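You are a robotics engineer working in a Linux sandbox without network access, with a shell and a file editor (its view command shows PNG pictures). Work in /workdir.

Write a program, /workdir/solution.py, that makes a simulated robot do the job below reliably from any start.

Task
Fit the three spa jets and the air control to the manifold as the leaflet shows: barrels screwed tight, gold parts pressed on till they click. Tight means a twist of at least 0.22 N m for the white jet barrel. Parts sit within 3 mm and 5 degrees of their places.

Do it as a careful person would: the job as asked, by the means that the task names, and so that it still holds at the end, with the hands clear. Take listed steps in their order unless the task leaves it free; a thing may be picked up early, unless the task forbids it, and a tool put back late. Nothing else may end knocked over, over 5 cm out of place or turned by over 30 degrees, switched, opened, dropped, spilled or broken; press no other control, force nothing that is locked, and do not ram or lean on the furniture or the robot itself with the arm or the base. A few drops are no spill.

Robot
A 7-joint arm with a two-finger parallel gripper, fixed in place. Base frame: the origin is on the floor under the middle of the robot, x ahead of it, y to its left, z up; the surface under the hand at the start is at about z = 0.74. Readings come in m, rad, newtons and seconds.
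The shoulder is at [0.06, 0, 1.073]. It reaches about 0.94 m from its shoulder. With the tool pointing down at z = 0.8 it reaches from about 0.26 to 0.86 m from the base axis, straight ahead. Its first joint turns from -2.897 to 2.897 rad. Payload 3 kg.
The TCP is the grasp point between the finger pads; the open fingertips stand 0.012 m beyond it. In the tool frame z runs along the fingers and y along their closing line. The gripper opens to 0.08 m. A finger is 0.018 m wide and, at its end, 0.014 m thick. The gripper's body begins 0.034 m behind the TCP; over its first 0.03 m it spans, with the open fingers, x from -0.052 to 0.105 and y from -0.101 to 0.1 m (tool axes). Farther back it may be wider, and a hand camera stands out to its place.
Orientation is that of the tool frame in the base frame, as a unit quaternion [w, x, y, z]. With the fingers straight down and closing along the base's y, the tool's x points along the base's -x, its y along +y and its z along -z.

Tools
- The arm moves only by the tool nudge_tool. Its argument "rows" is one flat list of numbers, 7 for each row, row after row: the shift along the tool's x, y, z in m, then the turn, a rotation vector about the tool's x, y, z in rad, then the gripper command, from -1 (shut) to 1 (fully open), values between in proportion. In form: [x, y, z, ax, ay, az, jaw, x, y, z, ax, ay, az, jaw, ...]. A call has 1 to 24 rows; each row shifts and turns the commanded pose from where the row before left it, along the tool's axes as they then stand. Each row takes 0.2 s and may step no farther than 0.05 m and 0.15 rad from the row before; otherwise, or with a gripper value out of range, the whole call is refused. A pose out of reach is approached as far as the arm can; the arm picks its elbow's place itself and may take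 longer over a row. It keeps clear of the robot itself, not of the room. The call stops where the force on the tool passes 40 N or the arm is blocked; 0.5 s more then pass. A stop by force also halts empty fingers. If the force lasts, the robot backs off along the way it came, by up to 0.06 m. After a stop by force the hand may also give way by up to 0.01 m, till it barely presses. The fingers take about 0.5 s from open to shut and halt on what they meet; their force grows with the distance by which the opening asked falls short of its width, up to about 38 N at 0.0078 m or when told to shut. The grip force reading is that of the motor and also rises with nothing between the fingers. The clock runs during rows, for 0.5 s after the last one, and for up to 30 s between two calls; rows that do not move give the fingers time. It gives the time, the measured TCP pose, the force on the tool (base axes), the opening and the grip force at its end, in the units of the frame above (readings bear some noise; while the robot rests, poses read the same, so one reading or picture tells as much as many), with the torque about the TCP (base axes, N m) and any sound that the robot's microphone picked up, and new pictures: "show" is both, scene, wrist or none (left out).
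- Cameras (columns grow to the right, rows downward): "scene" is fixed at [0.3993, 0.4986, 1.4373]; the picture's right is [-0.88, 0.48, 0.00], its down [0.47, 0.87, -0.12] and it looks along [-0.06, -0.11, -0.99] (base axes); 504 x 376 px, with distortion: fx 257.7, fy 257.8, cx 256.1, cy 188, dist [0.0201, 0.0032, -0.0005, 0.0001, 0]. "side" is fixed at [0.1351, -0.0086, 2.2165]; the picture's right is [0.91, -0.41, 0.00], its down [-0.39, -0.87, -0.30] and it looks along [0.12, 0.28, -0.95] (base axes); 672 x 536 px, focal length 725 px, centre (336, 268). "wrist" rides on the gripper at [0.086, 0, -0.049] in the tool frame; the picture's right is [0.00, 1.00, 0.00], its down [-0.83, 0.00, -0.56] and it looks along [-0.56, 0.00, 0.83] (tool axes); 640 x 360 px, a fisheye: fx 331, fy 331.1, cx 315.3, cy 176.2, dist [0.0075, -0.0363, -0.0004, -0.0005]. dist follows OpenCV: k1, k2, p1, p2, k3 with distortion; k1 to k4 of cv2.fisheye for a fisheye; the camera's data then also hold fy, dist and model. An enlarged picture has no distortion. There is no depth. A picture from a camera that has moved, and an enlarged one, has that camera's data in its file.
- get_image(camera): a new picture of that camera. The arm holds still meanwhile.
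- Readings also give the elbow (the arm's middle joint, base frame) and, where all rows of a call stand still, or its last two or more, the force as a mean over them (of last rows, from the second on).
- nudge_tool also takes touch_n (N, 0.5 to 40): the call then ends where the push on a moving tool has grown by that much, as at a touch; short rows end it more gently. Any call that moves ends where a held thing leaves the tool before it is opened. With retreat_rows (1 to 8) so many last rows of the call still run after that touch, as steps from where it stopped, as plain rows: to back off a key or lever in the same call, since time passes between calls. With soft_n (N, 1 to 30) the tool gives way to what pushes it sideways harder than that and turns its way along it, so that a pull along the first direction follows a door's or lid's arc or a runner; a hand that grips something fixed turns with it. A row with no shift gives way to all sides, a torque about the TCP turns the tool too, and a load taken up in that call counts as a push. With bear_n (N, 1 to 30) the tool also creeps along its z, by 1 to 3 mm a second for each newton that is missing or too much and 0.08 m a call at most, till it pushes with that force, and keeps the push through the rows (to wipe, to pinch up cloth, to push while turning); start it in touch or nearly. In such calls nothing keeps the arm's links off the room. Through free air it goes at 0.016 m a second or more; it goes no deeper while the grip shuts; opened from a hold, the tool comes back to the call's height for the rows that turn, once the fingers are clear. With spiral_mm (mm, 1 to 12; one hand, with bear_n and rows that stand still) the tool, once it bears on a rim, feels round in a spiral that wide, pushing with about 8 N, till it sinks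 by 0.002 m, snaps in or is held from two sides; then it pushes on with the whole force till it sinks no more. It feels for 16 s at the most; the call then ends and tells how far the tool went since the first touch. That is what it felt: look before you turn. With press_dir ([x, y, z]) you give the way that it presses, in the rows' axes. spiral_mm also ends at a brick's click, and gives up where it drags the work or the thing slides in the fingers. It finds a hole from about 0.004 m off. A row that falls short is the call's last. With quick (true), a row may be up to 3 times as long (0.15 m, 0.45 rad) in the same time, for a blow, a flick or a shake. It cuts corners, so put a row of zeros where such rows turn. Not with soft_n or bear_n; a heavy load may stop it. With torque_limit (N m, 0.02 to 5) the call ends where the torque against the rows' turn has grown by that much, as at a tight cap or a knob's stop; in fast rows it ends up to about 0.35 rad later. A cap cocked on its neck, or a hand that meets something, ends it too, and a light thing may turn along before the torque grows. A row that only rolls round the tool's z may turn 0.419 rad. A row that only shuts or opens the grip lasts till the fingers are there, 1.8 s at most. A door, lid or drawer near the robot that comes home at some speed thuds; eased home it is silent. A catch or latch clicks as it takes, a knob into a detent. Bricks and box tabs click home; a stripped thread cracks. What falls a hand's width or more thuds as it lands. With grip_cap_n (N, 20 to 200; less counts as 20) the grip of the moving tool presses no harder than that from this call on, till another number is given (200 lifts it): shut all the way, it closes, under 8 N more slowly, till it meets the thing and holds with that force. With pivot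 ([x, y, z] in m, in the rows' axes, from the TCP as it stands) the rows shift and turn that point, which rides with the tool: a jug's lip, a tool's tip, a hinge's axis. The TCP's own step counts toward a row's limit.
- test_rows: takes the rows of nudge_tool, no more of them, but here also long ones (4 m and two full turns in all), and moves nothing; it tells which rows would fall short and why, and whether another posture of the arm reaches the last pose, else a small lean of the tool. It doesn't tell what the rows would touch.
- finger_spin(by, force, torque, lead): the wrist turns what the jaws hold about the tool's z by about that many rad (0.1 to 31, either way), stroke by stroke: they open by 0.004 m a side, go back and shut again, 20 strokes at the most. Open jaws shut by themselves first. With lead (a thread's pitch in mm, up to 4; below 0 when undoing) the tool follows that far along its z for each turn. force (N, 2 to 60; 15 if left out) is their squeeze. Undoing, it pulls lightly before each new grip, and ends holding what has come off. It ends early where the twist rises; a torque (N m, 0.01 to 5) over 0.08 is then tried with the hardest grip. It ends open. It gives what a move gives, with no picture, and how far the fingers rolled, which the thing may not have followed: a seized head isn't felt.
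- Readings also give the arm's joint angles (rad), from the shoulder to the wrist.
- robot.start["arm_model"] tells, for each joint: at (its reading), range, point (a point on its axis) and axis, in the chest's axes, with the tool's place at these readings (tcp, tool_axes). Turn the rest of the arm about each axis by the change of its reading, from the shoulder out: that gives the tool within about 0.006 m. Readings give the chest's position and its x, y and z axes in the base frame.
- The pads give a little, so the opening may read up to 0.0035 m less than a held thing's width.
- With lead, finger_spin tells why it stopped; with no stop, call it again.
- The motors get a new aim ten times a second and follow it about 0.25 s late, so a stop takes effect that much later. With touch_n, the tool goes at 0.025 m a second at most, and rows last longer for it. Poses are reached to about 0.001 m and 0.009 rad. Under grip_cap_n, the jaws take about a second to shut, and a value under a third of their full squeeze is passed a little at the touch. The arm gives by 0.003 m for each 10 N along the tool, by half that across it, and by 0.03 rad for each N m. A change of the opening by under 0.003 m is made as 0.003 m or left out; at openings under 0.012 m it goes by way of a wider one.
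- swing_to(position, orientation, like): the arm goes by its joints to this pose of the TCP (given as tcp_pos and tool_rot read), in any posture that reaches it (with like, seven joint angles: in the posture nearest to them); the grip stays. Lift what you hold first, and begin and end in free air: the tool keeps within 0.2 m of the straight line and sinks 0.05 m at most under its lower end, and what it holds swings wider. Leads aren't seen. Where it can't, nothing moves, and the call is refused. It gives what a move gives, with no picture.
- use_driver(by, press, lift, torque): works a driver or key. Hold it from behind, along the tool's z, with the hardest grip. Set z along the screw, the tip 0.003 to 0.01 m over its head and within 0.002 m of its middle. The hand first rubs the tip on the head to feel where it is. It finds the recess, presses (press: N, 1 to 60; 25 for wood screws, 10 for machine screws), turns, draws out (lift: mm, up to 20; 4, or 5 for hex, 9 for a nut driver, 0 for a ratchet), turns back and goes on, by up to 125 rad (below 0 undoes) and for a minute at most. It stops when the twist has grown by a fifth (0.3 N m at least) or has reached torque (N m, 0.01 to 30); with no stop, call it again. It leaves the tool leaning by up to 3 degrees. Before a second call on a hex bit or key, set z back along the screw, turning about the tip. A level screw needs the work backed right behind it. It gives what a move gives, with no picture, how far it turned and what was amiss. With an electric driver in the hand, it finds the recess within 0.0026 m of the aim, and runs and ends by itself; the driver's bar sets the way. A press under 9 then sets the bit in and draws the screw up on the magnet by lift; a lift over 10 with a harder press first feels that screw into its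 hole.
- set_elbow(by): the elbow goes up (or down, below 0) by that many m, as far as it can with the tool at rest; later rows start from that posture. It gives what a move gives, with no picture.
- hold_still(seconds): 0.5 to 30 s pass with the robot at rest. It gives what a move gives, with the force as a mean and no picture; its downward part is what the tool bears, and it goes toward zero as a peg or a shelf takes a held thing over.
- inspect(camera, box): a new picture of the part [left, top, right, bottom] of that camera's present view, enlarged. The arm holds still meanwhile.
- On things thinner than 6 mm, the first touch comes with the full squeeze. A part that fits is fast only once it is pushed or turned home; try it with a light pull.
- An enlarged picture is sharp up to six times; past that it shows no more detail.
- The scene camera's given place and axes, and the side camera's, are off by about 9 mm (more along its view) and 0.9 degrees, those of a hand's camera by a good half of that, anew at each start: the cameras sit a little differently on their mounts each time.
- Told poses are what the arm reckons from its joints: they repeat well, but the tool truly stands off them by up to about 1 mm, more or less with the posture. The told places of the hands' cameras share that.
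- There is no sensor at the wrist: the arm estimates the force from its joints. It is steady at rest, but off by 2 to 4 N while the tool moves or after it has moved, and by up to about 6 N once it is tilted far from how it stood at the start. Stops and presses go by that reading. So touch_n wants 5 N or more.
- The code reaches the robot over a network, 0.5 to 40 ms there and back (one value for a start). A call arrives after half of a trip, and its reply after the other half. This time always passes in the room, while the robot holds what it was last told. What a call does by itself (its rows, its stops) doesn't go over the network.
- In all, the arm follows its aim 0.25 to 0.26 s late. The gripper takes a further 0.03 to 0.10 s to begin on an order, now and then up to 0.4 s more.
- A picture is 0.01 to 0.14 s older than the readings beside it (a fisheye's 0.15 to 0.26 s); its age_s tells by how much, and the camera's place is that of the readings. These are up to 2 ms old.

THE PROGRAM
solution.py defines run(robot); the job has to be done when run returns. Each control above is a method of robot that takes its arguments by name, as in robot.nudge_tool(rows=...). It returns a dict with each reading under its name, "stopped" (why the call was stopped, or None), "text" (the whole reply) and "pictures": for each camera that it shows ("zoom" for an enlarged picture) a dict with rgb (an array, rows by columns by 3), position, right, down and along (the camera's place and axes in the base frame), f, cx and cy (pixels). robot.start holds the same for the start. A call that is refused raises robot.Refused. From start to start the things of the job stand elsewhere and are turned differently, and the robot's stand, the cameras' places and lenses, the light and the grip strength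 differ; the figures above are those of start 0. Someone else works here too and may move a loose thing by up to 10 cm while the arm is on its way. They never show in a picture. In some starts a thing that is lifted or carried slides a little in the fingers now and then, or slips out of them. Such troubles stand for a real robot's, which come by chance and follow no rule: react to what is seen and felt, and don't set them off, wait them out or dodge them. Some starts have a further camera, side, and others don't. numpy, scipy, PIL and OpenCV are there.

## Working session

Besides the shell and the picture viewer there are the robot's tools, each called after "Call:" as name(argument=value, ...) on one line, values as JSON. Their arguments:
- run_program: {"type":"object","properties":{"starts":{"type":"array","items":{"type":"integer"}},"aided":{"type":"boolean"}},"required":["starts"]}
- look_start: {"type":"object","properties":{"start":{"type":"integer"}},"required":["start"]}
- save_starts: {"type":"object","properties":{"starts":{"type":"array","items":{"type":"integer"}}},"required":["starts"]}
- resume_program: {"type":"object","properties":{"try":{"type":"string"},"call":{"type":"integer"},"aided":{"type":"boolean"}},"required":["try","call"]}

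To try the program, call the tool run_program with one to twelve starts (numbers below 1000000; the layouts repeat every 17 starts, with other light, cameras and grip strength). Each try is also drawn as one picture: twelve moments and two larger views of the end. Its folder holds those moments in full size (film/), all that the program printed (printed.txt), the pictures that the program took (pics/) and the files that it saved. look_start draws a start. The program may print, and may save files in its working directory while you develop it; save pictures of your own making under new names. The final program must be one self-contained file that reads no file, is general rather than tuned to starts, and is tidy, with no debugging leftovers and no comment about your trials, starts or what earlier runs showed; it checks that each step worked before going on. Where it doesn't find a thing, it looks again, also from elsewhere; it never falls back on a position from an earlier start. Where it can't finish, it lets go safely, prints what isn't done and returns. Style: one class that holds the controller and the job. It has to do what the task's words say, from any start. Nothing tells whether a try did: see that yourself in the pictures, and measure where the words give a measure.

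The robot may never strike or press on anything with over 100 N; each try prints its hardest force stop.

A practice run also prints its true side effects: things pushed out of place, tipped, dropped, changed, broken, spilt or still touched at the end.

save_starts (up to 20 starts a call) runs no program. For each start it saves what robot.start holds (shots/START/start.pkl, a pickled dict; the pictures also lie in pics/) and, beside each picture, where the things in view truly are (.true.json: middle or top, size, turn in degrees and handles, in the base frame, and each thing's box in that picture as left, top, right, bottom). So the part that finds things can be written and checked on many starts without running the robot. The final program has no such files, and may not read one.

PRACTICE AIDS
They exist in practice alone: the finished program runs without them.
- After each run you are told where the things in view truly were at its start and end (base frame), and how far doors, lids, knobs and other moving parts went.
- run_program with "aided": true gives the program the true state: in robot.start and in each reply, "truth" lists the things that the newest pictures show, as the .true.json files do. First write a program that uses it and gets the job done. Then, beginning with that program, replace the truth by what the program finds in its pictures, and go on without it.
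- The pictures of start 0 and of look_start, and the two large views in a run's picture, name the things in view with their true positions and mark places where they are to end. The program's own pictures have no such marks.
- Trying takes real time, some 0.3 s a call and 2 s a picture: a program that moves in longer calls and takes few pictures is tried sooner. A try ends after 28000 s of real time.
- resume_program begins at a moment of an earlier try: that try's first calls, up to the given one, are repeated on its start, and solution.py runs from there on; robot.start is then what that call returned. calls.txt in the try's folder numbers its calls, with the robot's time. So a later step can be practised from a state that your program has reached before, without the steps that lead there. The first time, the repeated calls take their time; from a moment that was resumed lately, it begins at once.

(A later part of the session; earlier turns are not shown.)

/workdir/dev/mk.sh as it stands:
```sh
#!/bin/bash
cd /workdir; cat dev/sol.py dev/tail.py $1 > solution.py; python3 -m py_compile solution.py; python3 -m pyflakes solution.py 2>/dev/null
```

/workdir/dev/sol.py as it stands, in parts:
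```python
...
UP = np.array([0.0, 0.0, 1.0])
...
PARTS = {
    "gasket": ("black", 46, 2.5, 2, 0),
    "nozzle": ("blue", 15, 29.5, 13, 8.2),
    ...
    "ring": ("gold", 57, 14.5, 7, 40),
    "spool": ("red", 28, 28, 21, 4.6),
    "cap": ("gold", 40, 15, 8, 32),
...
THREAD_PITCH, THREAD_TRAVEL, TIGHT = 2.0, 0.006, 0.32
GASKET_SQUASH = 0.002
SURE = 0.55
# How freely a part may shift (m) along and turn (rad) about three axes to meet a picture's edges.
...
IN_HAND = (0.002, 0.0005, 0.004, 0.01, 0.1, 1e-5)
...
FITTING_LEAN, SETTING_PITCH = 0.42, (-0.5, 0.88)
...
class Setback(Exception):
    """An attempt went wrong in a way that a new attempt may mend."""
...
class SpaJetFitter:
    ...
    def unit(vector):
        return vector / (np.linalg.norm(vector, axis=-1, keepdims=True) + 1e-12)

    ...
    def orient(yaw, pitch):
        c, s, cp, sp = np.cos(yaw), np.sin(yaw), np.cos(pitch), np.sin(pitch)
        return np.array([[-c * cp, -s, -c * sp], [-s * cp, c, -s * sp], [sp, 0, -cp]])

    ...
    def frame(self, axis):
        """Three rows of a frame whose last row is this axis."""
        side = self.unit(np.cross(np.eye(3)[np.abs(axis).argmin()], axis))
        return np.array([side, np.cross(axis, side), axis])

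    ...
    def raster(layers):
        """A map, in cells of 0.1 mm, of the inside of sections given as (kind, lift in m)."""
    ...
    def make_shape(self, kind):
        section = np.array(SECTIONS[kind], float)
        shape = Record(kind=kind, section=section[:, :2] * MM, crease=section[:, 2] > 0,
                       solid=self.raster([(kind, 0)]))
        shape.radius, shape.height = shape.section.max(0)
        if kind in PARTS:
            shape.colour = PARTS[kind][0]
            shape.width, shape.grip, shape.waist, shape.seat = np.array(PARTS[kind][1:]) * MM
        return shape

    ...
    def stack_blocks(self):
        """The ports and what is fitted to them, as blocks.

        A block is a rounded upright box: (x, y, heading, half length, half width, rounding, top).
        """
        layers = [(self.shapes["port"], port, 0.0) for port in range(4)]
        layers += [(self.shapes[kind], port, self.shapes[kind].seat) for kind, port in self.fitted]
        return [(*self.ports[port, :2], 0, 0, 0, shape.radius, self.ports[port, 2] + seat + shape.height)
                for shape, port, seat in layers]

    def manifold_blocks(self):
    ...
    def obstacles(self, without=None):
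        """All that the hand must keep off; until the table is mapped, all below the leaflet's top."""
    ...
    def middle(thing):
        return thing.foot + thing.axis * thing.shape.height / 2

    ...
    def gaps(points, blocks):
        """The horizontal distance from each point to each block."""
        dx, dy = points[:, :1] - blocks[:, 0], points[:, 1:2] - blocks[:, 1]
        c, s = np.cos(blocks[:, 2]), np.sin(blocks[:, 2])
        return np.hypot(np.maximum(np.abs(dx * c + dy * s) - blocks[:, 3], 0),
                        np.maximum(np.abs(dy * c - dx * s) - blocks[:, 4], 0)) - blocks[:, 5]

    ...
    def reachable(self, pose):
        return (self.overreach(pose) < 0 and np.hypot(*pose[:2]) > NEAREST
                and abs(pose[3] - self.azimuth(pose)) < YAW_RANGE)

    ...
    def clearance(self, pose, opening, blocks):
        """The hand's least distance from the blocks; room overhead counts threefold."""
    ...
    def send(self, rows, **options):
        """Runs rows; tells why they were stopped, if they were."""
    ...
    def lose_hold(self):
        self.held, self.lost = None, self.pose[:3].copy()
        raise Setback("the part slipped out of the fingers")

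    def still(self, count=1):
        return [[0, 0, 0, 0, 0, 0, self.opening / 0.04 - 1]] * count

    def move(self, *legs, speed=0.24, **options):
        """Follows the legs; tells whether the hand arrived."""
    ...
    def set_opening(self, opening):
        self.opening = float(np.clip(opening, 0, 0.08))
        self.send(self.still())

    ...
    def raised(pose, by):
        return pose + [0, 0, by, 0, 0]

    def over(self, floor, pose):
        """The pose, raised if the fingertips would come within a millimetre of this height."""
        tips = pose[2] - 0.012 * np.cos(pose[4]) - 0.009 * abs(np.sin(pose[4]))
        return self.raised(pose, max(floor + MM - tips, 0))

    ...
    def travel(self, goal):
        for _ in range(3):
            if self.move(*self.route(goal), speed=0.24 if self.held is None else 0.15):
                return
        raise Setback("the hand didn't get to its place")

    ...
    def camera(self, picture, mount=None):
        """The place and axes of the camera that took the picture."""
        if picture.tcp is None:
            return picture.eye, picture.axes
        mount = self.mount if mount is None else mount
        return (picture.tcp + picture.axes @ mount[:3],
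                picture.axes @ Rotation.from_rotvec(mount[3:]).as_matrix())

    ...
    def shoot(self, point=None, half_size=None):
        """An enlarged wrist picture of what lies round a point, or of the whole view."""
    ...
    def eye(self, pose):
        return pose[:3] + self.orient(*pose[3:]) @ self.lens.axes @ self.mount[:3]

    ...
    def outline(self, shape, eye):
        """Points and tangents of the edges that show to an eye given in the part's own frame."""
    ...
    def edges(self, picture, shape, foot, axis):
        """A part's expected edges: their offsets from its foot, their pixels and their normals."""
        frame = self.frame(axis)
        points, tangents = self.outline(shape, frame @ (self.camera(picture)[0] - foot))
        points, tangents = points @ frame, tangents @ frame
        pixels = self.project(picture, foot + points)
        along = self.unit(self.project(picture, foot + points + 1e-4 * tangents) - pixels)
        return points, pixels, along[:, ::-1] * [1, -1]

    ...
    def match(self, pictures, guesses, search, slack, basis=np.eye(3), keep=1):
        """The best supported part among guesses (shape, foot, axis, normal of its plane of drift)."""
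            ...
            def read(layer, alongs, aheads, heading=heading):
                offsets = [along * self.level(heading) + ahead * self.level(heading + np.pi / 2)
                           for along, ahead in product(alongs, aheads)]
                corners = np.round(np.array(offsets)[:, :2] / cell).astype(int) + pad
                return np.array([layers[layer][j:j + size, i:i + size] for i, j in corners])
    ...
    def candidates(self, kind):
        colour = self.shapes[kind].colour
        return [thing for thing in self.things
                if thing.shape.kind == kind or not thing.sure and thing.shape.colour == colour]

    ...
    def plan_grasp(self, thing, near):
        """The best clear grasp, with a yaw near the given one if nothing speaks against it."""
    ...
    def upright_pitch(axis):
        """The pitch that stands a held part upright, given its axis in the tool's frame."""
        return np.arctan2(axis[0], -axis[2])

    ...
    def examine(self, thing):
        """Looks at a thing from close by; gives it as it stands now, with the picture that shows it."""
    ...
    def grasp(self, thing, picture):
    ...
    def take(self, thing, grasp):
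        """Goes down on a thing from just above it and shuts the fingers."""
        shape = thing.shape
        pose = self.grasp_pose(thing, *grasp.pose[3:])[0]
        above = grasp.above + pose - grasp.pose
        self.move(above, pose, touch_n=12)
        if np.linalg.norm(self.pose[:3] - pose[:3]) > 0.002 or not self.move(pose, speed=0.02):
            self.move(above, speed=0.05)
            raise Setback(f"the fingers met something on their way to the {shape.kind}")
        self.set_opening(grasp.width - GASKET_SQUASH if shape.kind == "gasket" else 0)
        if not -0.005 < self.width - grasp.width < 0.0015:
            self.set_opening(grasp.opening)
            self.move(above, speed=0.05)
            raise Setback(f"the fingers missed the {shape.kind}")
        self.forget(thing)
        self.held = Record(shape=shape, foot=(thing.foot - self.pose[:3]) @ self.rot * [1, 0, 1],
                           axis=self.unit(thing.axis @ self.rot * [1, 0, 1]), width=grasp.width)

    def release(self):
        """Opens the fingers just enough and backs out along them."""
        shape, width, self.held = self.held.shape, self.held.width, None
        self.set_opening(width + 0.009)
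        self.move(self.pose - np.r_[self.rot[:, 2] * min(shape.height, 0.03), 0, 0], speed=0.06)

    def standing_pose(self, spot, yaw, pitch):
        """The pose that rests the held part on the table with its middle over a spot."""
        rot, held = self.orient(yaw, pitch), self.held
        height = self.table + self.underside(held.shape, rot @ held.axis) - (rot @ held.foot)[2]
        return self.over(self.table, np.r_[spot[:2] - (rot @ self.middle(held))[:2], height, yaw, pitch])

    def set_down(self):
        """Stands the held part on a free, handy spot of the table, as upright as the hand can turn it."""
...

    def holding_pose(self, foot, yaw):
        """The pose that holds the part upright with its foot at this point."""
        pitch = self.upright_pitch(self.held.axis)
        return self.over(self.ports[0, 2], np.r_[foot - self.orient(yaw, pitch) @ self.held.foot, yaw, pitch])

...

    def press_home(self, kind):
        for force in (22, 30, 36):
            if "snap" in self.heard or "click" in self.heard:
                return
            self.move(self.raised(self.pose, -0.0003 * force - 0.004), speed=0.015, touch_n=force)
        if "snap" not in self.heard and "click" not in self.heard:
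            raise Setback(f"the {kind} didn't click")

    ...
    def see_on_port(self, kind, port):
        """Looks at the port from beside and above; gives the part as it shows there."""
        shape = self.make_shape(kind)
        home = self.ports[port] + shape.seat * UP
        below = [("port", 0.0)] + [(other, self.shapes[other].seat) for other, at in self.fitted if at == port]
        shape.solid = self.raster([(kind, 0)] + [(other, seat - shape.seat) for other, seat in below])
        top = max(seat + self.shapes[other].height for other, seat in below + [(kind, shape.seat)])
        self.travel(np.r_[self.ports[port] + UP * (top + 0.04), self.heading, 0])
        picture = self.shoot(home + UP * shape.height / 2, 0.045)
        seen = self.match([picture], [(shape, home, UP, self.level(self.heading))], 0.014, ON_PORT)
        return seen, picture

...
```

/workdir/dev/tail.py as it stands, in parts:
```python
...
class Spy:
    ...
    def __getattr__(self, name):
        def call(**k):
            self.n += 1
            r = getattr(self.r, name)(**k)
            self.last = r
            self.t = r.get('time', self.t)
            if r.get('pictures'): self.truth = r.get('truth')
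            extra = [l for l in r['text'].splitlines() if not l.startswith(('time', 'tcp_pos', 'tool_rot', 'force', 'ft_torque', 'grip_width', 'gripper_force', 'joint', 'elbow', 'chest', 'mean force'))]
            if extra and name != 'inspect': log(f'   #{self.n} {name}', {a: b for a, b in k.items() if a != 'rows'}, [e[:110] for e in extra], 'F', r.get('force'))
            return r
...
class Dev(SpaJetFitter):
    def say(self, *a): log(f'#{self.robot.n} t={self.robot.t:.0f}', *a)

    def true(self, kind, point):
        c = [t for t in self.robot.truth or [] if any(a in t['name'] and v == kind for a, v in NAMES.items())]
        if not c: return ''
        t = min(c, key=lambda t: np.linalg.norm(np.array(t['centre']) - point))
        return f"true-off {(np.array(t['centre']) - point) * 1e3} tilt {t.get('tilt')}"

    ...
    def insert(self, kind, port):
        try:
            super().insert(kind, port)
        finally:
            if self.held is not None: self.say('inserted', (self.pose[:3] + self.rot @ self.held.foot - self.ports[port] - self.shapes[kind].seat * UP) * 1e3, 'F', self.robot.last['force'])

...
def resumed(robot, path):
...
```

View /workdir/pics/m2.png

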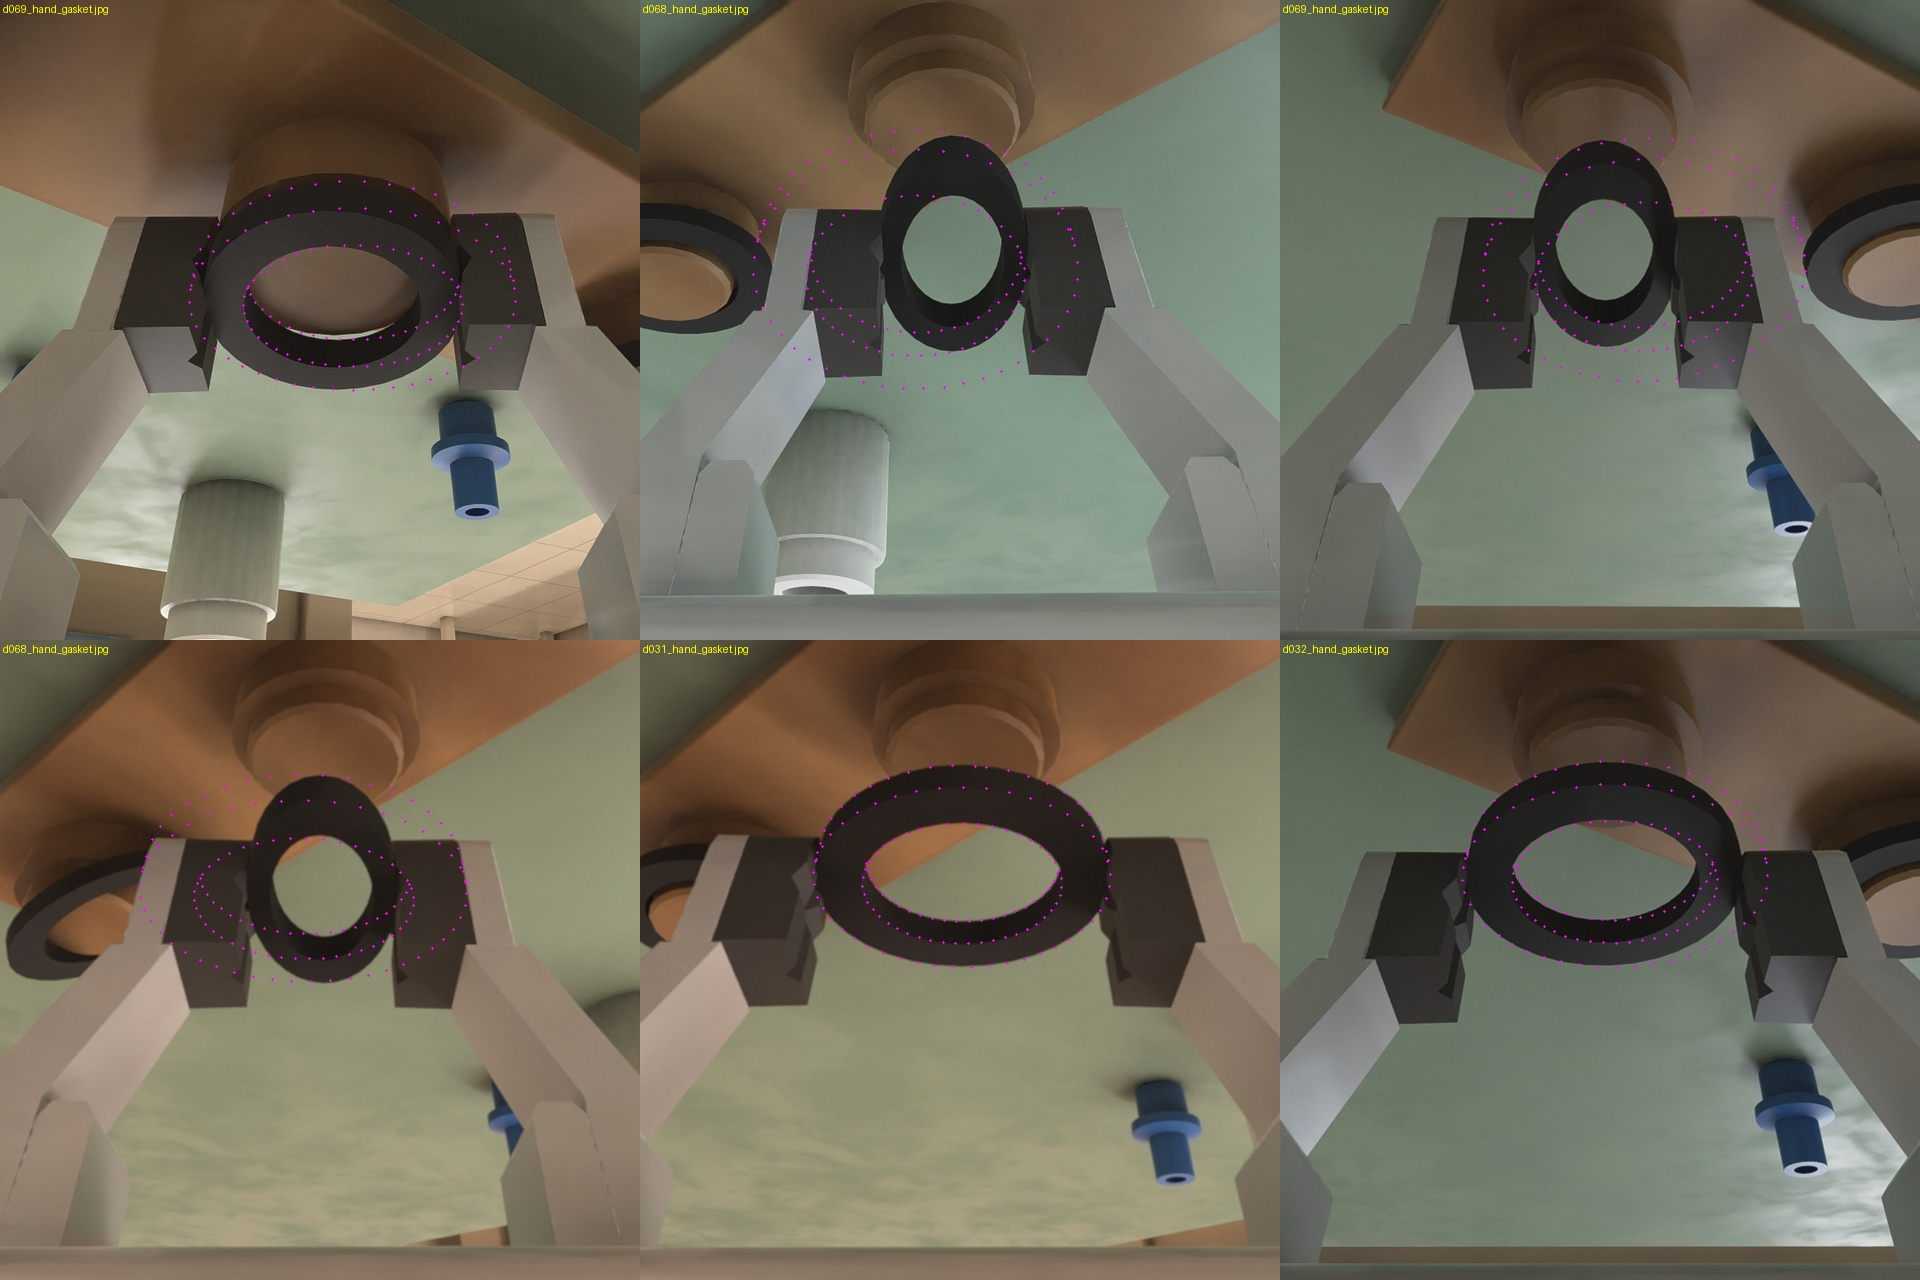

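```bash
cd /workdir; sed -i "s/if r.get('pictures'): self.truth = r.get('truth')/self.truth = r.get('truth') or self.truth/" dev/tail.py; cat > dev/x.py <<'EOF'


def run(robot):
    job = resumed(robot, '016_start0/state021.pkl')
    job.lose_hold = lambda: None
    thing = sorted(job.candidates('gasket'), key=lambda t: t.foot[1])[0]
    thing, picture = job.examine(thing)
    g = job.plan_grasp(thing, job.pose[3]); job.opening = g.opening
    job.travel(g.above); job.shoot()
    def gs(): return [np.array(t['centre']) for t in job.robot.truth if 'gasket' in t['name']]
    def row(dz, w): return [0, 0, -dz, 0, 0, 0, w / 0.04 - 1]
    V = {'slow': (0, [row(.003, 0)] * 5), 'mid': (0, [row(.015, 0)]), 'fast': (0, [row(.03, 0)]),
         'light': (.043, [row(.012, .043), row(.003, .043), row(0.001, 0)]), 'light2': (.043, [row(.015, .043), row(.001, 0)])}
    for rep in range(3):
        for name, (w, rows) in V.items():
            c = min(gs(), key=lambda c: np.linalg.norm(c - thing.foot))
            if abs(c[2] - 0.7605) > 0.002: job.say('gasket not on peg', c); return
            pose = g.pose.copy()
            if np.linalg.norm(c[:2] - pose[:2]) > 0.0012: pose[:2] = c[:2]
            job.move(pose, speed=0.05); job.set_opening(w)
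            job.opening = 0
            job.send(rows + job.still(3))
            w1 = job.width
            c = min(gs(), key=lambda c: np.linalg.norm(c - job.pose[:3]))
            job.say(name, f'w={w1*1e3:.1f} gf={job.robot.last["gripper_force"]} lift={1e3*(job.pose[2]-pose[2]):.1f}', 'in hand', (c - job.pose[:3]) @ job.rot * 1e3, 'z', [round(c[2]*1e3) for c in gs()], [t['tilt'] for t in job.robot.truth if 'gasket' in t['name']])
            job.aim = job.pose[:3], job.rot
            job.move(job.raised(pose, 0.0155), speed=0.03)
            job.set_opening(0.062); job.send(job.still(2))
EOF
dev/mk.sh dev/x.py
```

```text
(no output)
```

Call:
resume_program(try="016_start0", call=21, aided=true)

```text
start 0: the program ran to its end; ended at 156 s after 94 calls; force stops 2, the hardest at 40 N; side effects: none; picture: runs/021_start0/film.png
truly, at the start (base frame, m): black gasket middle [0.207, 0.348, 0.76], turned -15.0 degrees; blue nozzle middle [0.062, 0.459, 0.754], turned -35.0 degrees; silver ball spout middle [0.665, 0.045, 0.756], turned -129.0 degrees; black gasket middle [0.228, 0.425, 0.76], turned -15.0 degrees; blue nozzle middle [0.431, 0.459, 0.754], turned -23.0 degrees; silver ball spout middle [0.631, -0.072, 0.756], turned -118.0 degrees; black gasket middle [0.248, 0.503, 0.76], turned -15.0 degrees; blue nozzle middle [0.305, 0.612, 0.754], turned 34.0 degrees; silver ball spout middle [0.547, 0.434, 0.756], turned -144.0 degrees; red air spool middle [0.773, 0.301, 0.76], turned 47.0 degrees; white jet barrel middle [0.097, 0.676, 0.763], turned -88.0 degrees; gold face ring middle [0.354, 0.234, 0.752], turned 128.0 degrees; white jet barrel middle [0.003, 0.575, 0.763], turned -66.0 degrees; gold face ring middle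 [0.467, 0.166, 0.752], turned -51.0 degrees; white jet barrel middle [0.152, 0.759, 0.763], turned -80.0 degrees; gold face ring middle [0.783, 0.158, 0.752], turned 145.0 degrees
truly, at the end (base frame, m): black gasket middle [0.206, 0.35, 0.761], turned -11.0 degrees; blue nozzle middle [0.062, 0.459, 0.754], turned -35.0 degrees; silver ball spout middle [0.665, 0.045, 0.756], turned -129.0 degrees; black gasket middle [0.226, 0.423, 0.76], turned -14.0 degrees; blue nozzle middle [0.431, 0.459, 0.754], turned -23.0 degrees; silver ball spout middle [0.631, -0.072, 0.756], turned -118.0 degrees; black gasket middle [0.244, 0.499, 0.76], turned -14.0 degrees; blue nozzle middle [0.305, 0.612, 0.754], turned 34.0 degrees; silver ball spout middle [0.547, 0.434, 0.756], turned -144.0 degrees; red air spool middle [0.773, 0.301, 0.76], turned 47.0 degrees; white jet barrel middle [0.097, 0.676, 0.763], turned -88.0 degrees; gold face ring middle [0.354, 0.234, 0.752], turned 128.0 degrees; white jet barrel middle [0.003, 0.575, 0.763], turned -66.0 degrees; gold face ring middle [0.467, 0.166, 0.752], turned -51.0 degrees; white jet barrel middle [0.152, 0.759, 0.763], turned -80.0 degrees; gold face ring middle [0.783, 0.158, 0.752], turned 145.0 degrees
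```

```bash
cd /workdir/runs/021_start0; cut -c1-170 log.txt
```

```text
#28 t=51 slow w=34.7 gf=35.1 lift=15.1 in hand [-1.2  0.2 -1.2] z [777, 767, 762] [3, 3, 3]
#34 t=58 mid w=34.7 gf=35.1 lift=14.6 in hand [-0.3  0.6  1.3] z [774, 765, 762] [2, 2, 2]
#40 t=65 fast w=34.7 gf=37.0 lift=30.6 in hand [-0.1  0.5  0.3] z [791, 775, 765] [7, 7, 7]
#46 t=72 light w=43.0 gf=37.4 lift=15.7 in hand [0.  0.5 9.4] z [767, 760, 760] [16, 0, 0]
#52 t=79 light2 w=20.5 gf=36.8 lift=16.1 in hand [-0.8  0.5  8.8] z [768, 760, 760] [14, 0, 0]
#58 t=87 slow w=27.6 gf=36.9 lift=14.8 in hand [-1.2  0.2  5.5] z [770, 762, 761] [1, 1, 1]
#64 t=94 mid w=20.5 gf=35.8 lift=15.6 in hand [-1.3 -0.2  7.3] z [769, 760, 760] [28, 0, 0]
#70 t=102 fast w=20.5 gf=37.6 lift=29.8 in hand [-1.   0.1  4.5] z [786, 760, 760] [29, 0, 0]
#76 t=110 light w=20.5 gf=36.7 lift=15.9 in hand [-1.7  0.6  8.6] z [768, 760, 760] [28, 0, 0]
#82 t=118 light2 w=20.5 gf=36.6 lift=16.0 in hand [-0.   0.3  7.7] z [769, 760, 760] [27, 0, 0]
   #87 nudge_tool {} ['stops so far: 1, the hardest at 40 N', 'stopped in row 1: the force on the tool passed its limit at 40 N (the readings are from after the stop); th
   #88 nudge_tool {} ['stops so far: 1, the hardest at 40 N'] F [0.2, -2.4, -0.2]
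#88 t=125 slow w=27.6 gf=36.1 lift=14.1 in hand [ 1.5 -0.1  6.8] z [768, 761, 760] [1, 1, 1]
   #89 nudge_tool {} ['stops so far: 1, the hardest at 40 N'] F [-0.4, -2.3, 0.2]
   #90 nudge_tool {} ['stops so far: 1, the hardest at 40 N'] F [-0.4, -2.3, 0.9]
   #91 nudge_tool {} ['stops so far: 1, the hardest at 40 N'] F [-0.5, -2.3, 0.9]
   #92 nudge_tool {} ['stops so far: 1, the hardest at 40 N'] F [0.7, 0.5, 0.1]
   #93 nudge_tool {} ['stops so far: 1, the hardest at 40 N'] F [0.4, 0.6, 0.1]
   #94 nudge_tool {} ['stops so far: 1, the hardest at 40 N'] F [0.3, -0.1, 2.7]
#94 t=132 mid w=20.5 gf=38.3 lift=16.1 in hand [ 0.4 -0.   8.8] z [768, 760, 760] [21, 0, 0]
   #95 nudge_tool {} ['stops so far: 1, the hardest at 40 N'] F [-0.7, -1.4, 3.5]
   #96 nudge_tool {} ['stops so far: 1, the hardest at 40 N'] F [-0.7, -2.6, 0.0]
   #97 nudge_tool {} ['stops so far: 1, the hardest at 40 N'] F [-0.6, -2.7, 0.3]
   #98 nudge_tool {} ['stops so far: 1, the hardest at 40 N'] F [-0.7, 0.8, 1.8]
   #99 nudge_tool {} ['stops so far: 1, the hardest at 40 N'] F [-0.5, -1.3, 5.1]
   #100 nudge_tool {} ['stops so far: 1, the hardest at 40 N'] F [-1.9, 0.0, -0.8]
#100 t=140 fast w=20.5 gf=36.6 lift=29.7 in hand [-0.9 -0.2  6.4] z [784, 760, 760] [29, 0, 0]
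   #101 nudge_tool {} ['stops so far: 1, the hardest at 40 N'] F [0.1, -1.5, 1.6]
   #102 nudge_tool {} ['stops so far: 1, the hardest at 40 N'] F [0.9, -1.2, 0.5]
   #103 nudge_tool {} ['stops so far: 1, the hardest at 40 N'] F [0.9, -1.4, 0.7]
   #104 nudge_tool {} ['stops so far: 2, the hardest at 40 N', 'stopped in row 4: the force on the tool passed its limit at 40 N (the readings are from after the stop); t
   #105 nudge_tool {} ['stops so far: 2, the hardest at 40 N'] F [0.0, -1.5, 0.9]
   #106 nudge_tool {} ['stops so far: 2, the hardest at 40 N'] F [-0.8, -0.2, -0.2]
#106 t=147 light w=20.2 gf=38.0 lift=16.0 in hand [-1.2  0.6  7.7] z [769, 760, 760] [28, 0, 0]
   #107 nudge_tool {} ['stops so far: 2, the hardest at 40 N'] F [-1.1, -0.2, -0.2]
   #108 nudge_tool {} ['stops so far: 2, the hardest at 40 N'] F [-0.2, -1.5, -0.4]
   #109 nudge_tool {} ['stops so far: 2, the hardest at 40 N'] F [-0.1, -1.6, -0.4]
   #110 nudge_tool {} ['stops so far: 2, the hardest at 40 N'] F [0.7, -1.6, 2.1]
   #111 nudge_tool {} ['stops so far: 2, the hardest at 40 N'] F [1.5, -1.3, 1.4]
   #112 nudge_tool {} ['stops so far: 2, the hardest at 40 N'] F [1.3, -1.6, 0.0]
#112 t=153 light2 w=20.5 gf=38.7 lift=15.7 in hand [0.7 0.4 7.4] z [769, 760, 760] [29, 0, 0]
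   #113 nudge_tool {} ['stops so far: 2, the hardest at 40 N'] F [1.2, -1.6, 0.2]
   #114 nudge_tool {} ['stops so far: 2, the hardest at 40 N'] F [1.1, -0.7, -0.5]
   #115 nudge_tool {} ['stops so far: 2, the hardest at 40 N'] F [1.0, -0.5, -0.6]
```

```bash
cd /workdir; sed -i "s/'joint', 'elbow'/'joint', 'stops so far', 'elbow'/" dev/tail.py; cat > dev/x.py <<'EOF'


def run(robot):
    job = resumed(robot, '016_start0/state021.pkl')
    job.lose_hold = lambda: None
    def gs(): return [t for t in job.robot.truth if 'gasket' in t['name']]
    def near(p): return min(gs(), key=lambda t: np.linalg.norm(np.array(t['centre']) - p))
    def row(dz, roll=0): return [0, 0, -dz, roll, 0, 0, -1]
    for thing in sorted(job.candidates('gasket'), key=lambda t: t.foot[1])[:2]:
        thing, picture = job.examine(thing)
        g = job.plan_grasp(thing, job.pose[3]); job.opening = g.opening
        job.travel(g.above); job.shoot()
        V = {'peel.15': (0.003, [row(.003, .15), row(.006), row(.006), row(0, -.15)]),
             'peel.22': (0.003, [row(.002, .11), row(.002, .11), row(.006), row(.006), row(0, -.11), row(0, -.11)]),
             'peelfast': (0.003, [row(.003, .15), row(.014), row(0, -.15)])}
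        for rep in range(2):
            for name, (up, rows) in V.items():
                t = near(thing.foot); c = np.array(t['centre'])
                if abs(c[2] - 0.7605) > 0.001 or t['tilt'] > 2: job.say('gasket not on peg', t); break
                pose = job.raised(g.pose, up)
                if np.linalg.norm(c[:2] - pose[:2]) > 0.001: pose[:2] = c[:2]
                job.move(pose, speed=0.03); job.set_opening(0)
                job.send(rows + job.still(3))
                t = near(job.pose[:3])
                job.say(name, f'w={job.width*1e3:.1f} gf={job.robot.last["gripper_force"]} lift={1e3*(job.pose[2]-pose[2]):.1f}', 'in hand', (t['centre'] - job.pose[:3]) @ job.rot * 1e3, [(t['centre'], t['tilt']) for t in gs()])
                job.aim = job.pose[:3], job.rot
                job.move(job.raised(pose, 0.0125 - up), speed=0.03)
                job.set_opening(0.062); job.send(job.still(3))
EOF
dev/mk.sh dev/x.py
```

```text
(no output)
```

Call:
resume_program(try="016_start0", call=21, aided=true)

```text
start 0: the program ran to its end; ended at 71 s after 20 calls; force stops 1, the hardest at 40 N; side effects: none; picture: runs/022_start0/film.png
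truly, at the start (base frame, m): black gasket middle [0.207, 0.348, 0.76], turned -15.0 degrees; blue nozzle middle [0.062, 0.459, 0.754], turned -35.0 degrees; silver ball spout middle [0.665, 0.045, 0.756], turned -129.0 degrees; black gasket middle [0.228, 0.425, 0.76], turned -15.0 degrees; blue nozzle middle [0.431, 0.459, 0.754], turned -23.0 degrees; silver ball spout middle [0.631, -0.072, 0.756], turned -118.0 degrees; black gasket middle [0.248, 0.503, 0.76], turned -15.0 degrees; blue nozzle middle [0.305, 0.612, 0.754], turned 34.0 degrees; silver ball spout middle [0.547, 0.434, 0.756], turned -144.0 degrees; red air spool middle [0.773, 0.301, 0.76], turned 47.0 degrees; white jet barrel middle [0.097, 0.676, 0.763], turned -88.0 degrees; gold face ring middle [0.354, 0.234, 0.752], turned 128.0 degrees; white jet barrel middle [0.003, 0.575, 0.763], turned -66.0 degrees; gold face ring middle [0.467, 0.166, 0.752], turned -51.0 degrees; white jet barrel middle [0.152, 0.759, 0.763], turned -80.0 degrees; gold face ring middle [0.783, 0.158, 0.752], turned 145.0 degrees
truly, at the end (base frame, m): black gasket middle [0.203, 0.351, 0.761], turned -12.0 degrees; blue nozzle middle [0.062, 0.459, 0.754], turned -35.0 degrees; silver ball spout middle [0.665, 0.045, 0.756], turned -129.0 degrees; black gasket middle [0.23, 0.424, 0.762], turned -13.0 degrees; blue nozzle middle [0.431, 0.459, 0.754], turned -23.0 degrees; silver ball spout middle [0.631, -0.072, 0.756], turned -118.0 degrees; black gasket middle [0.248, 0.505, 0.76], turned -14.0 degrees; blue nozzle middle [0.305, 0.612, 0.754], turned 34.0 degrees; silver ball spout middle [0.547, 0.434, 0.756], turned -144.0 degrees; red air spool middle [0.773, 0.301, 0.76], turned 47.0 degrees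; white jet barrel middle [0.097, 0.676, 0.763], turned -88.0 degrees; gold face ring middle [0.354, 0.234, 0.752], turned 128.0 degrees; white jet barrel middle [0.003, 0.575, 0.763], turned -66.0 degrees; gold face ring middle [0.467, 0.166, 0.752], turned -51.0 degrees; white jet barrel middle [0.152, 0.759, 0.763], turned -80.0 degrees; gold face ring middle [0.783, 0.158, 0.752], turned 145.0 degrees
```

```bash
cd /workdir/runs/022_start0; cut -c1-200 log.txt
```

```text
#28 t=51 peel.15 w=20.2 gf=38.3 lift=15.6 in hand [-0.6  0.3 10.3] [([0.205, 0.348, 0.769], 1), ([0.229, 0.426, 0.76], 0), ([0.25, 0.503, 0.76], 0)]
#31 t=55 gasket not on peg {'name': 'black gasket', 'centre': [0.206, 0.348, 0.762], 'size': [0.046, 0.046, 0.004], 'yaw': -11.0, 'tilt': 18, 'foot_top_z': [0.751, 0.772]}
#31 t=55 gasket not on peg {'name': 'black gasket', 'centre': [0.206, 0.348, 0.762], 'size': [0.046, 0.046, 0.004], 'yaw': -11.0, 'tilt': 18, 'foot_top_z': [0.751, 0.772]}
#38 t=68 peel.15 w=20.7 gf=37.9 lift=15.1 in hand [ 0.  -0.2  7.8] [([0.204, 0.351, 0.762], 20), ([0.231, 0.424, 0.771], 1), ([0.248, 0.505, 0.76], 0)]
   #39 nudge_tool {} ['stopped in row 2: the force on the tool passed its limit at 40 N (the readings are from after the stop); the c'] F [0.6, 0.5, 1.7]
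#41 t=71 gasket not on peg {'name': 'black gasket', 'centre': [0.23, 0.424, 0.762], 'size': [0.046, 0.046, 0.004], 'yaw': -13.0, 'tilt': 19, 'foot_top_z': [0.749, 0.774]}
#41 t=71 gasket not on peg {'name': 'black gasket', 'centre': [0.23, 0.424, 0.762], 'size': [0.046, 0.046, 0.004], 'yaw': -13.0, 'tilt': 19, 'foot_top_z': [0.749, 0.774]}
```

```bash
cd /workdir; python3 - <<'EOF'
s=open('dev/sol.py').read()
def rep(a,b,n=1):
    global s
    assert s.count(a)==n,(a,s.count(a))
    s=s.replace(a,b)
rep('("black", 46, 2.5, 2, 0)','("black", 46, 3, 2, 0)')
rep('("red", 28, 28, 21, 4.6)','("red", 28, 29.5, 21, 4.6)')
rep('GASKET_SQUASH = 0.002\n','GASKET_SQUASHED = 0.022\n')
rep('''                       solid=self.raster([(kind, 0)]))''','''                       solid=self.raster([(kind, 0)]), strain=np.eye(3))''')
rep('''        frame = self.frame(axis)
        points, tangents = self.outline(shape, frame @ (self.camera(picture)[0] - foot))
''','''        frame = self.frame(axis) @ shape.strain
        points, tangents = self.outline(shape, (self.camera(picture)[0] - foot) @ np.linalg.inv(frame))
''')
rep('''        self.set_opening(grasp.width - GASKET_SQUASH if shape.kind == "gasket" else 0)
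''','''        self.set_opening(0)
''')
rep('''                           axis=self.unit(thing.axis @ self.rot * [1, 0, 1]), width=grasp.width)
''','''                           axis=self.unit(thing.axis @ self.rot * [1, 0, 1]), width=grasp.width)
        if shape.kind == "gasket":
            self.peel(pose)

    def peel(self, pose):
        """Lifts a gasket with one side first, as it squashes in the grip and would pinch its peg."""
        steps = [(0.004, 0.15), (0.006, 0), (0.006, 0), (0, -0.15)]
        self.send([[0, 0, -lift, roll, 0, 0, -1] for lift, roll in steps] + self.still(3))
        self.aim = self.pose[:3], self.rot
        if self.width > GASKET_SQUASHED + 0.003:
            self.move(self.raised(pose, 0.003), touch_n=8, speed=0.012)
            self.release()
            raise Setback("the gasket clung to its peg")
        self.held.foot += [0, 0, 0.005]
''')
i=s.index('    def holding_pose'); j=s.index('    def press_home')
s=s[:i]+'''    def stack(self, port):
        """The port and what is fitted to it, as (shape, the foot's height over the plate)."""
        shapes = [self.shapes[kind] for kind, place in self.fitted if place == port]
        return [(self.shapes["port"], 0.0)] + [(shape, shape.seat) for shape in shapes]

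    def holding_pose(self, port, height, yaw):
        """The pose that holds the part upright over the port, its foot so high over the plate."""
        pitch = self.upright_pitch(self.held.axis)
        pose = np.r_[self.ports[port] + height * UP - self.orient(yaw, pitch) @ self.held.foot, yaw, pitch]
        under_fingers = [seat + shape.height for shape, seat in self.stack(port) if 2 * shape.radius > self.width - 0.002]
        return self.over(self.ports[port, 2] + max(under_fingers, default=0), pose)

    def fitting_yaw(self, port):
        """The yaw at which the held part can be put on the port, if there is one."""
        blocks = self.obstacles()
        blocks = blocks[self.gaps(self.ports[[port]], blocks)[0] > 0]
        for turn in (0, -np.pi, -np.pi / 2, -np.pi / 4, -3 * np.pi / 4):
            pose = self.holding_pose(port, self.held.shape.seat, self.heading + turn)
            if (abs(pose[4]) < FITTING_LEAN and self.reachable(pose)
                    and self.clearance(pose, self.held.width + 0.009, blocks) > 0.004):
                return pose[3]
        return None

    def check_hold(self):
        """Looks at the part in the fingers and notes how it sits there now."""
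        held, shape = self.held, self.held.shape
        if self.width < 0.005:
            self.lose_hold()
        if shape.kind == "gasket":
            shape = self.make_shape("gasket")
            shape.strain -= (1 - GASKET_SQUASHED / shape.width) * np.outer(self.rot[:, 1], self.rot[:, 1])
        centre = self.pose[:3] + self.rot @ self.middle(held)
        picture = self.shoot(centre, 0.045)
        guesses = []
        for turn in (0, -0.12, 0.12, -0.25, 0.25):
            axis = self.rot @ Rotation.from_rotvec([0, turn, 0]).apply(held.axis)
            guesses.append((shape, centre - axis * shape.height / 2, axis, self.rot[:, 0]))
        seen = self.match([picture], guesses, 0.012, IN_HAND, self.rot, keep=2)
        return seen, picture

    def insert(self, kind, port):
        """Carries the held part to the port and lowers it as far as it goes by itself."""
        rest = self.shapes[kind].seat + THREAD_TRAVEL * (kind == "barrel")
        entry = max(seat + shape.height for shape, seat in self.stack(port)) + 0.01
        yaw = self.fitting_yaw(port)
        self.travel(self.holding_pose(port, entry, yaw))
        self.check_hold()
        hover, goal = self.holding_pose(port, entry, yaw), self.holding_pose(port, rest, yaw)
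        self.move(hover, speed=0.05)
        if kind == "gasket":
            self.move(goal, speed=0.012, touch_n=8)
            return
        self.move(self.raised(goal, -0.0015), speed=0.018, touch_n=10)
        if self.pose[2] - goal[2] > 0.003:
            self.send(self.still(4), bear_n=12, spiral_mm=4, press_dir=(-UP @ self.rot).tolist())
            self.aim = self.pose[:3], self.rot
            self.move(np.r_[self.pose[:2], goal[2] - 0.0015, goal[3:]], speed=0.018, touch_n=12)
        if self.pose[2] - goal[2] > 0.003:
            raise Setback(f"the {kind} didn't go in")

'''+s[j:]
rep('''        layers = [(self.shapes["port"], port, 0.0) for port in range(4)]
        layers += [(self.shapes[kind], port, self.shapes[kind].seat) for kind, port in self.fitted]
        return [(*self.ports[port, :2], 0, 0, 0, shape.radius, self.ports[port, 2] + seat + shape.height)
                for shape, port, seat in layers]
''','''        return [(*self.ports[port, :2], 0, 0, 0, shape.radius, self.ports[port, 2] + seat + shape.height)
                for port in range(4) for shape, seat in self.stack(port)]
''')
rep('''        below = [("port", 0.0)] + [(other, self.shapes[other].seat) for other, at in self.fitted if at == port]
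        shape.solid = self.raster([(kind, 0)] + [(other, seat - shape.seat) for other, seat in below])
        top = max(seat + self.shapes[other].height for other, seat in below + [(kind, shape.seat)])
''','''        layers = self.stack(port) + [(shape, shape.seat)]
        shape.solid = self.raster([(layer.kind, seat - shape.seat) for layer, seat in layers])
        top = max(seat + layer.height for layer, seat in layers)
''')
open('dev/sol.py','w').write(s)
t=open('dev/tail.py').read()
t=t.replace("""            if self.held is not None: self.say('inserted', (self""","""            if self.held is not None: self.say('inserted', self.true(kind, self.ports[port] + UP * (self.shapes[kind].seat + self.shapes[kind].height / 2)), (self""")
open('dev/tail.py','w').write(t)
EOF
dev/mk.sh
```

```text
(no output)
```

Call:
run_program(starts=[1,2,3,5], aided=true)

```text
start 1: the program ran to its end; ended at 781 s after 311 calls; force stops 0; side effects: none; picture: runs/023_start1/film.png
truly, at the start (base frame, m): black gasket middle [0.2, 0.467, 0.76], turned -53.0 degrees; blue nozzle middle [0.084, 0.524, 0.754], turned 55.0 degrees; silver ball spout middle [0.773, 0.064, 0.756], turned 147.0 degrees; black gasket middle [0.264, 0.515, 0.76], turned -53.0 degrees; blue nozzle middle [0.375, 0.273, 0.754], turned -33.0 degrees; silver ball spout middle [0.691, 0.05, 0.756], turned 85.0 degrees; black gasket middle [0.327, 0.563, 0.76], turned -53.0 degrees; blue nozzle middle [0.15, 0.654, 0.754], turned 88.0 degrees; silver ball spout middle [0.696, 0.254, 0.756], turned -73.0 degrees; red air spool middle [0.736, -0.109, 0.76], turned 164.0 degrees; white jet barrel middle [0.317, 0.35, 0.763], turned -107.0 degrees; gold face ring middle [0.562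, 0.07, 0.752], turned 161.0 degrees; white jet barrel middle [0.477, 0.471, 0.763], turned -7.0 degrees; gold face ring middle [0.326, 0.224, 0.752], turned 155.0 degrees; white jet barrel middle [0.027, 0.637, 0.763], turned -173.0 degrees; gold face ring middle [0.608, 0.358, 0.752], turned 142.0 degrees
truly, at the end (base frame, m): black gasket middle [0.37, 0.402, 0.804], turned -58.0 degrees; blue nozzle middle [0.427, 0.344, 0.824], turned 55.0 degrees; silver ball spout middle [0.369, 0.402, 0.86], turned 147.0 degrees; black gasket middle [0.485, 0.287, 0.804], turned -77.0 degrees; blue nozzle middle [0.485, 0.285, 0.824], turned 57.0 degrees; silver ball spout middle [0.427, 0.343, 0.86], turned 82.0 degrees; black gasket middle [0.428, 0.345, 0.804], turned -75.0 degrees; blue nozzle middle [0.369, 0.402, 0.824], turned 88.0 degrees; silver ball spout middle [0.486, 0.286, 0.86], turned -54.0 degrees; red air spool middle [0.543, 0.228, 0.826], turned 164.0 degrees; white jet barrel middle [0.485, 0.286, 0.829], turned -23.0 degrees; gold face ring middle [0.369, 0.402, 0.855], turned 161.0 degrees; white jet barrel middle [0.427, 0.344, 0.829], turned -81.0 degrees; gold face ring middle [0.427, 0.344, 0.855], turned 116.0 degrees; white jet barrel middle [0.369, 0.402, 0.829], turned 173.0 degrees; gold face ring middle [0.485, 0.286, 0.855], turned -149.0 degrees
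Trying the barrel again: the spout is no longer where it was.

start 2: the program ran to its end; ended at 126 s after 61 calls; force stops 0; side effects: jet gasket2 is still touched; picture: runs/023_start2/film.png
truly, at the start (base frame, m): black gasket middle [0.218, 0.488, 0.76], turned -46.0 degrees; blue nozzle middle [0.272, 0.4, 0.754], turned 146.0 degrees; silver ball spout middle [0.668, 0.0, 0.756], turned -32.0 degrees; black gasket middle [0.275, 0.544, 0.76], turned -46.0 degrees; blue nozzle middle [0.388, 0.502, 0.754], turned -66.0 degrees; silver ball spout middle [0.621, 0.285, 0.756], turned -159.0 degrees; black gasket middle [0.332, 0.6, 0.76], turned -46.0 degrees; blue nozzle middle [0.127, 0.368, 0.754], turned 70.0 degrees; silver ball spout middle [0.426, 0.454, 0.756], turned -127.0 degrees; red air spool middle [0.702, 0.29, 0.76], turned 14.0 degrees; white jet barrel middle [0.294, 0.734, 0.763], turned 74.0 degrees; gold face ring middle [0.506, 0.065, 0.752], turned 56.0 degrees; white jet barrel middle [0.306, 0.248, 0.763], turned -92.0 degrees; gold face ring middle [0.749, 0.07, 0.752], turned -16.0 degrees; white jet barrel middle [0.094, 0.553, 0.763], turned 67.0 degrees; gold face ring middle [0.48, 0.392, 0.752], turned -153.0 degrees
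truly, at the end (base frame, m): black gasket middle [0.296, 0.613, 0.749], turned -56.0 degrees; blue nozzle middle [0.272, 0.4, 0.754], turned 146.0 degrees; silver ball spout middle [0.668, 0.0, 0.756], turned -32.0 degrees; black gasket middle [0.449, 0.32, 0.818], turned -3.0 degrees; blue nozzle middle [0.388, 0.502, 0.754], turned -66.0 degrees; silver ball spout middle [0.621, 0.285, 0.756], turned -159.0 degrees; black gasket middle [0.261, 0.642, 0.878], turned -60.0 degrees; blue nozzle middle [0.127, 0.368, 0.754], turned 70.0 degrees; silver ball spout middle [0.426, 0.454, 0.756], turned -127.0 degrees; red air spool middle [0.702, 0.29, 0.76], turned 14.0 degrees; white jet barrel middle [0.294, 0.734, 0.763], turned 74.0 degrees; gold face ring middle [0.506, 0.065, 0.752], turned 56.0 degrees; white jet barrel middle [0.306, 0.248, 0.763], turned -92.0 degrees; gold face ring middle [0.749, 0.07, 0.752], turned -16.0 degrees; white jet barrel middle [0.094, 0.553, 0.763], turned 67.0 degrees; gold face ring middle [0.48, 0.392, 0.752], turned -153.0 degrees
Trying the gasket again: the part slipped out of the fingers.
Trying the gasket again: the part slipped out of the fingers.
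Trying the gasket again: the gasket is no longer where it was.

start 3: the program ran to its end; ended at 136 s after 75 calls; force stops 0; side effects: none; picture: runs/023_start3/film.png
truly, at the start (base frame, m): black gasket middle [0.156, 0.683, 0.76], turned -77.0 degrees; blue nozzle middle [0.137, 0.803, 0.754], turned -143.0 degrees; silver ball spout middle [0.547, 0.113, 0.756], turned -139.0 degrees; black gasket middle [0.234, 0.702, 0.76], turned -77.0 degrees; blue nozzle middle [0.298, 0.52, 0.754], turned -1.0 degrees; silver ball spout middle [0.461, 0.221, 0.756], turned 134.0 degrees; black gasket middle [0.312, 0.72, 0.76], turned -77.0 degrees; blue nozzle middle [0.388, 0.434, 0.754], turned -125.0 degrees; silver ball spout middle [0.358, 0.393, 0.756], turned 122.0 degrees; red air spool middle [0.555, 0.283, 0.76], turned -117.0 degrees; white jet barrel middle [0.038, 0.753, 0.763], turned 163.0 degrees; gold face ring middle [0.727, 0.164, 0.752], turned -166.0 degrees; white jet barrel middle [0.07, 0.592, 0.763], turned -87.0 degrees; gold face ring middle [0.57, 0.513, 0.752], turned 173.0 degrees; white jet barrel middle [0.392, 0.656, 0.763], turned -40.0 degrees; gold face ring middle [0.737, 0.43, 0.752], turned -4.0 degrees
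truly, at the end (base frame, m): black gasket middle [0.391, 0.519, 0.818], turned -82.0 degrees; blue nozzle middle [0.137, 0.803, 0.754], turned -143.0 degrees; silver ball spout middle [0.547, 0.113, 0.756], turned -139.0 degrees; black gasket middle [0.447, 0.465, 0.818], turned -95.0 degrees; blue nozzle middle [0.298, 0.52, 0.754], turned -1.0 degrees; silver ball spout middle [0.461, 0.221, 0.756], turned 134.0 degrees; black gasket middle [0.428, 0.526, 0.804], turned -37.0 degrees; blue nozzle middle [0.388, 0.434, 0.754], turned -125.0 degrees; silver ball spout middle [0.358, 0.393, 0.756], turned 122.0 degrees; red air spool middle [0.555, 0.283, 0.76], turned -117.0 degrees; white jet barrel middle [0.038, 0.753, 0.763], turned 163.0 degrees; gold face ring middle [0.727, 0.164, 0.752], turned -166.0 degrees; white jet barrel middle [0.07, 0.592, 0.763], turned -87.0 degrees; gold face ring middle [0.57, 0.513, 0.752], turned 173.0 degrees; white jet barrel middle [0.392, 0.656, 0.763], turned -40.0 degrees; gold face ring middle [0.737, 0.43, 0.752], turned -4.0 degrees
Trying the gasket again: the part slipped out of the fingers.
Trying the gasket again: the gasket is no longer where it was.
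Trying the gasket again: the gasket is no longer where it was.
Trying the gasket again: the gasket is no longer where it was.

start 5: the program ran to its end; ended at 151 s after 83 calls; force stops 0; side effects: jet nozzle0 is still touched; picture: runs/023_start5/film.png
truly, at the start (base frame, m): black gasket middle [0.192, 0.47, 0.76], turned -45.0 degrees; blue nozzle middle [0.362, 0.333, 0.754], turned -37.0 degrees; silver ball spout middle [0.638, -0.026, 0.756], turned 114.0 degrees; black gasket middle [0.248, 0.527, 0.76], turned -45.0 degrees; blue nozzle middle [0.125, 0.539, 0.754], turned -34.0 degrees; silver ball spout middle [0.324, 0.295, 0.756], turned -83.0 degrees; black gasket middle [0.305, 0.583, 0.76], turned -45.0 degrees; blue nozzle middle [0.417, 0.56, 0.754], turned -113.0 degrees; silver ball spout middle [0.569, 0.059, 0.756], turned -42.0 degrees; red air spool middle [0.658, 0.268, 0.76], turned 131.0 degrees; white jet barrel middle [0.029, 0.602, 0.763], turned -140.0 degrees; gold face ring middle [0.77, 0.148, 0.752], turned 117.0 degrees; white jet barrel middle [0.238, 0.844, 0.763], turned -142.0 degrees; gold face ring middle [0.599, 0.167, 0.752], turned 118.0 degrees; white jet barrel middle [0.225, 0.632, 0.763], turned 54.0 degrees; gold face ring middle [0.694, 0.034, 0.752], turned 164.0 degrees
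truly, at the end (base frame, m): black gasket middle [0.372, 0.469, 0.818], turned 7.0 degrees; blue nozzle middle [0.484, 0.358, 0.835], turned 40.0 degrees; silver ball spout middle [0.638, -0.026, 0.756], turned 114.0 degrees; black gasket middle [0.428, 0.414, 0.818], turned -88.0 degrees; blue nozzle middle [0.125, 0.539, 0.754], turned -34.0 degrees; silver ball spout middle [0.324, 0.295, 0.756], turned -83.0 degrees; black gasket middle [0.484, 0.359, 0.818], turned -80.0 degrees; blue nozzle middle [0.417, 0.56, 0.754], turned -113.0 degrees; silver ball spout middle [0.569, 0.059, 0.756], turned -42.0 degrees; red air spool middle [0.658, 0.268, 0.76], turned 131.0 degrees; white jet barrel middle [0.029, 0.602, 0.763], turned -140.0 degrees; gold face ring middle [0.77, 0.148, 0.752], turned 117.0 degrees; white jet barrel middle [0.238, 0.844, 0.763], turned -142.0 degrees; gold face ring middle [0.599, 0.167, 0.752], turned 118.0 degrees; white jet barrel middle [0.225, 0.632, 0.763], turned 54.0 degrees; gold face ring middle [0.694, 0.034, 0.752], turned 164.0 degrees
Trying the nozzle again: the nozzle didn't go in.
```

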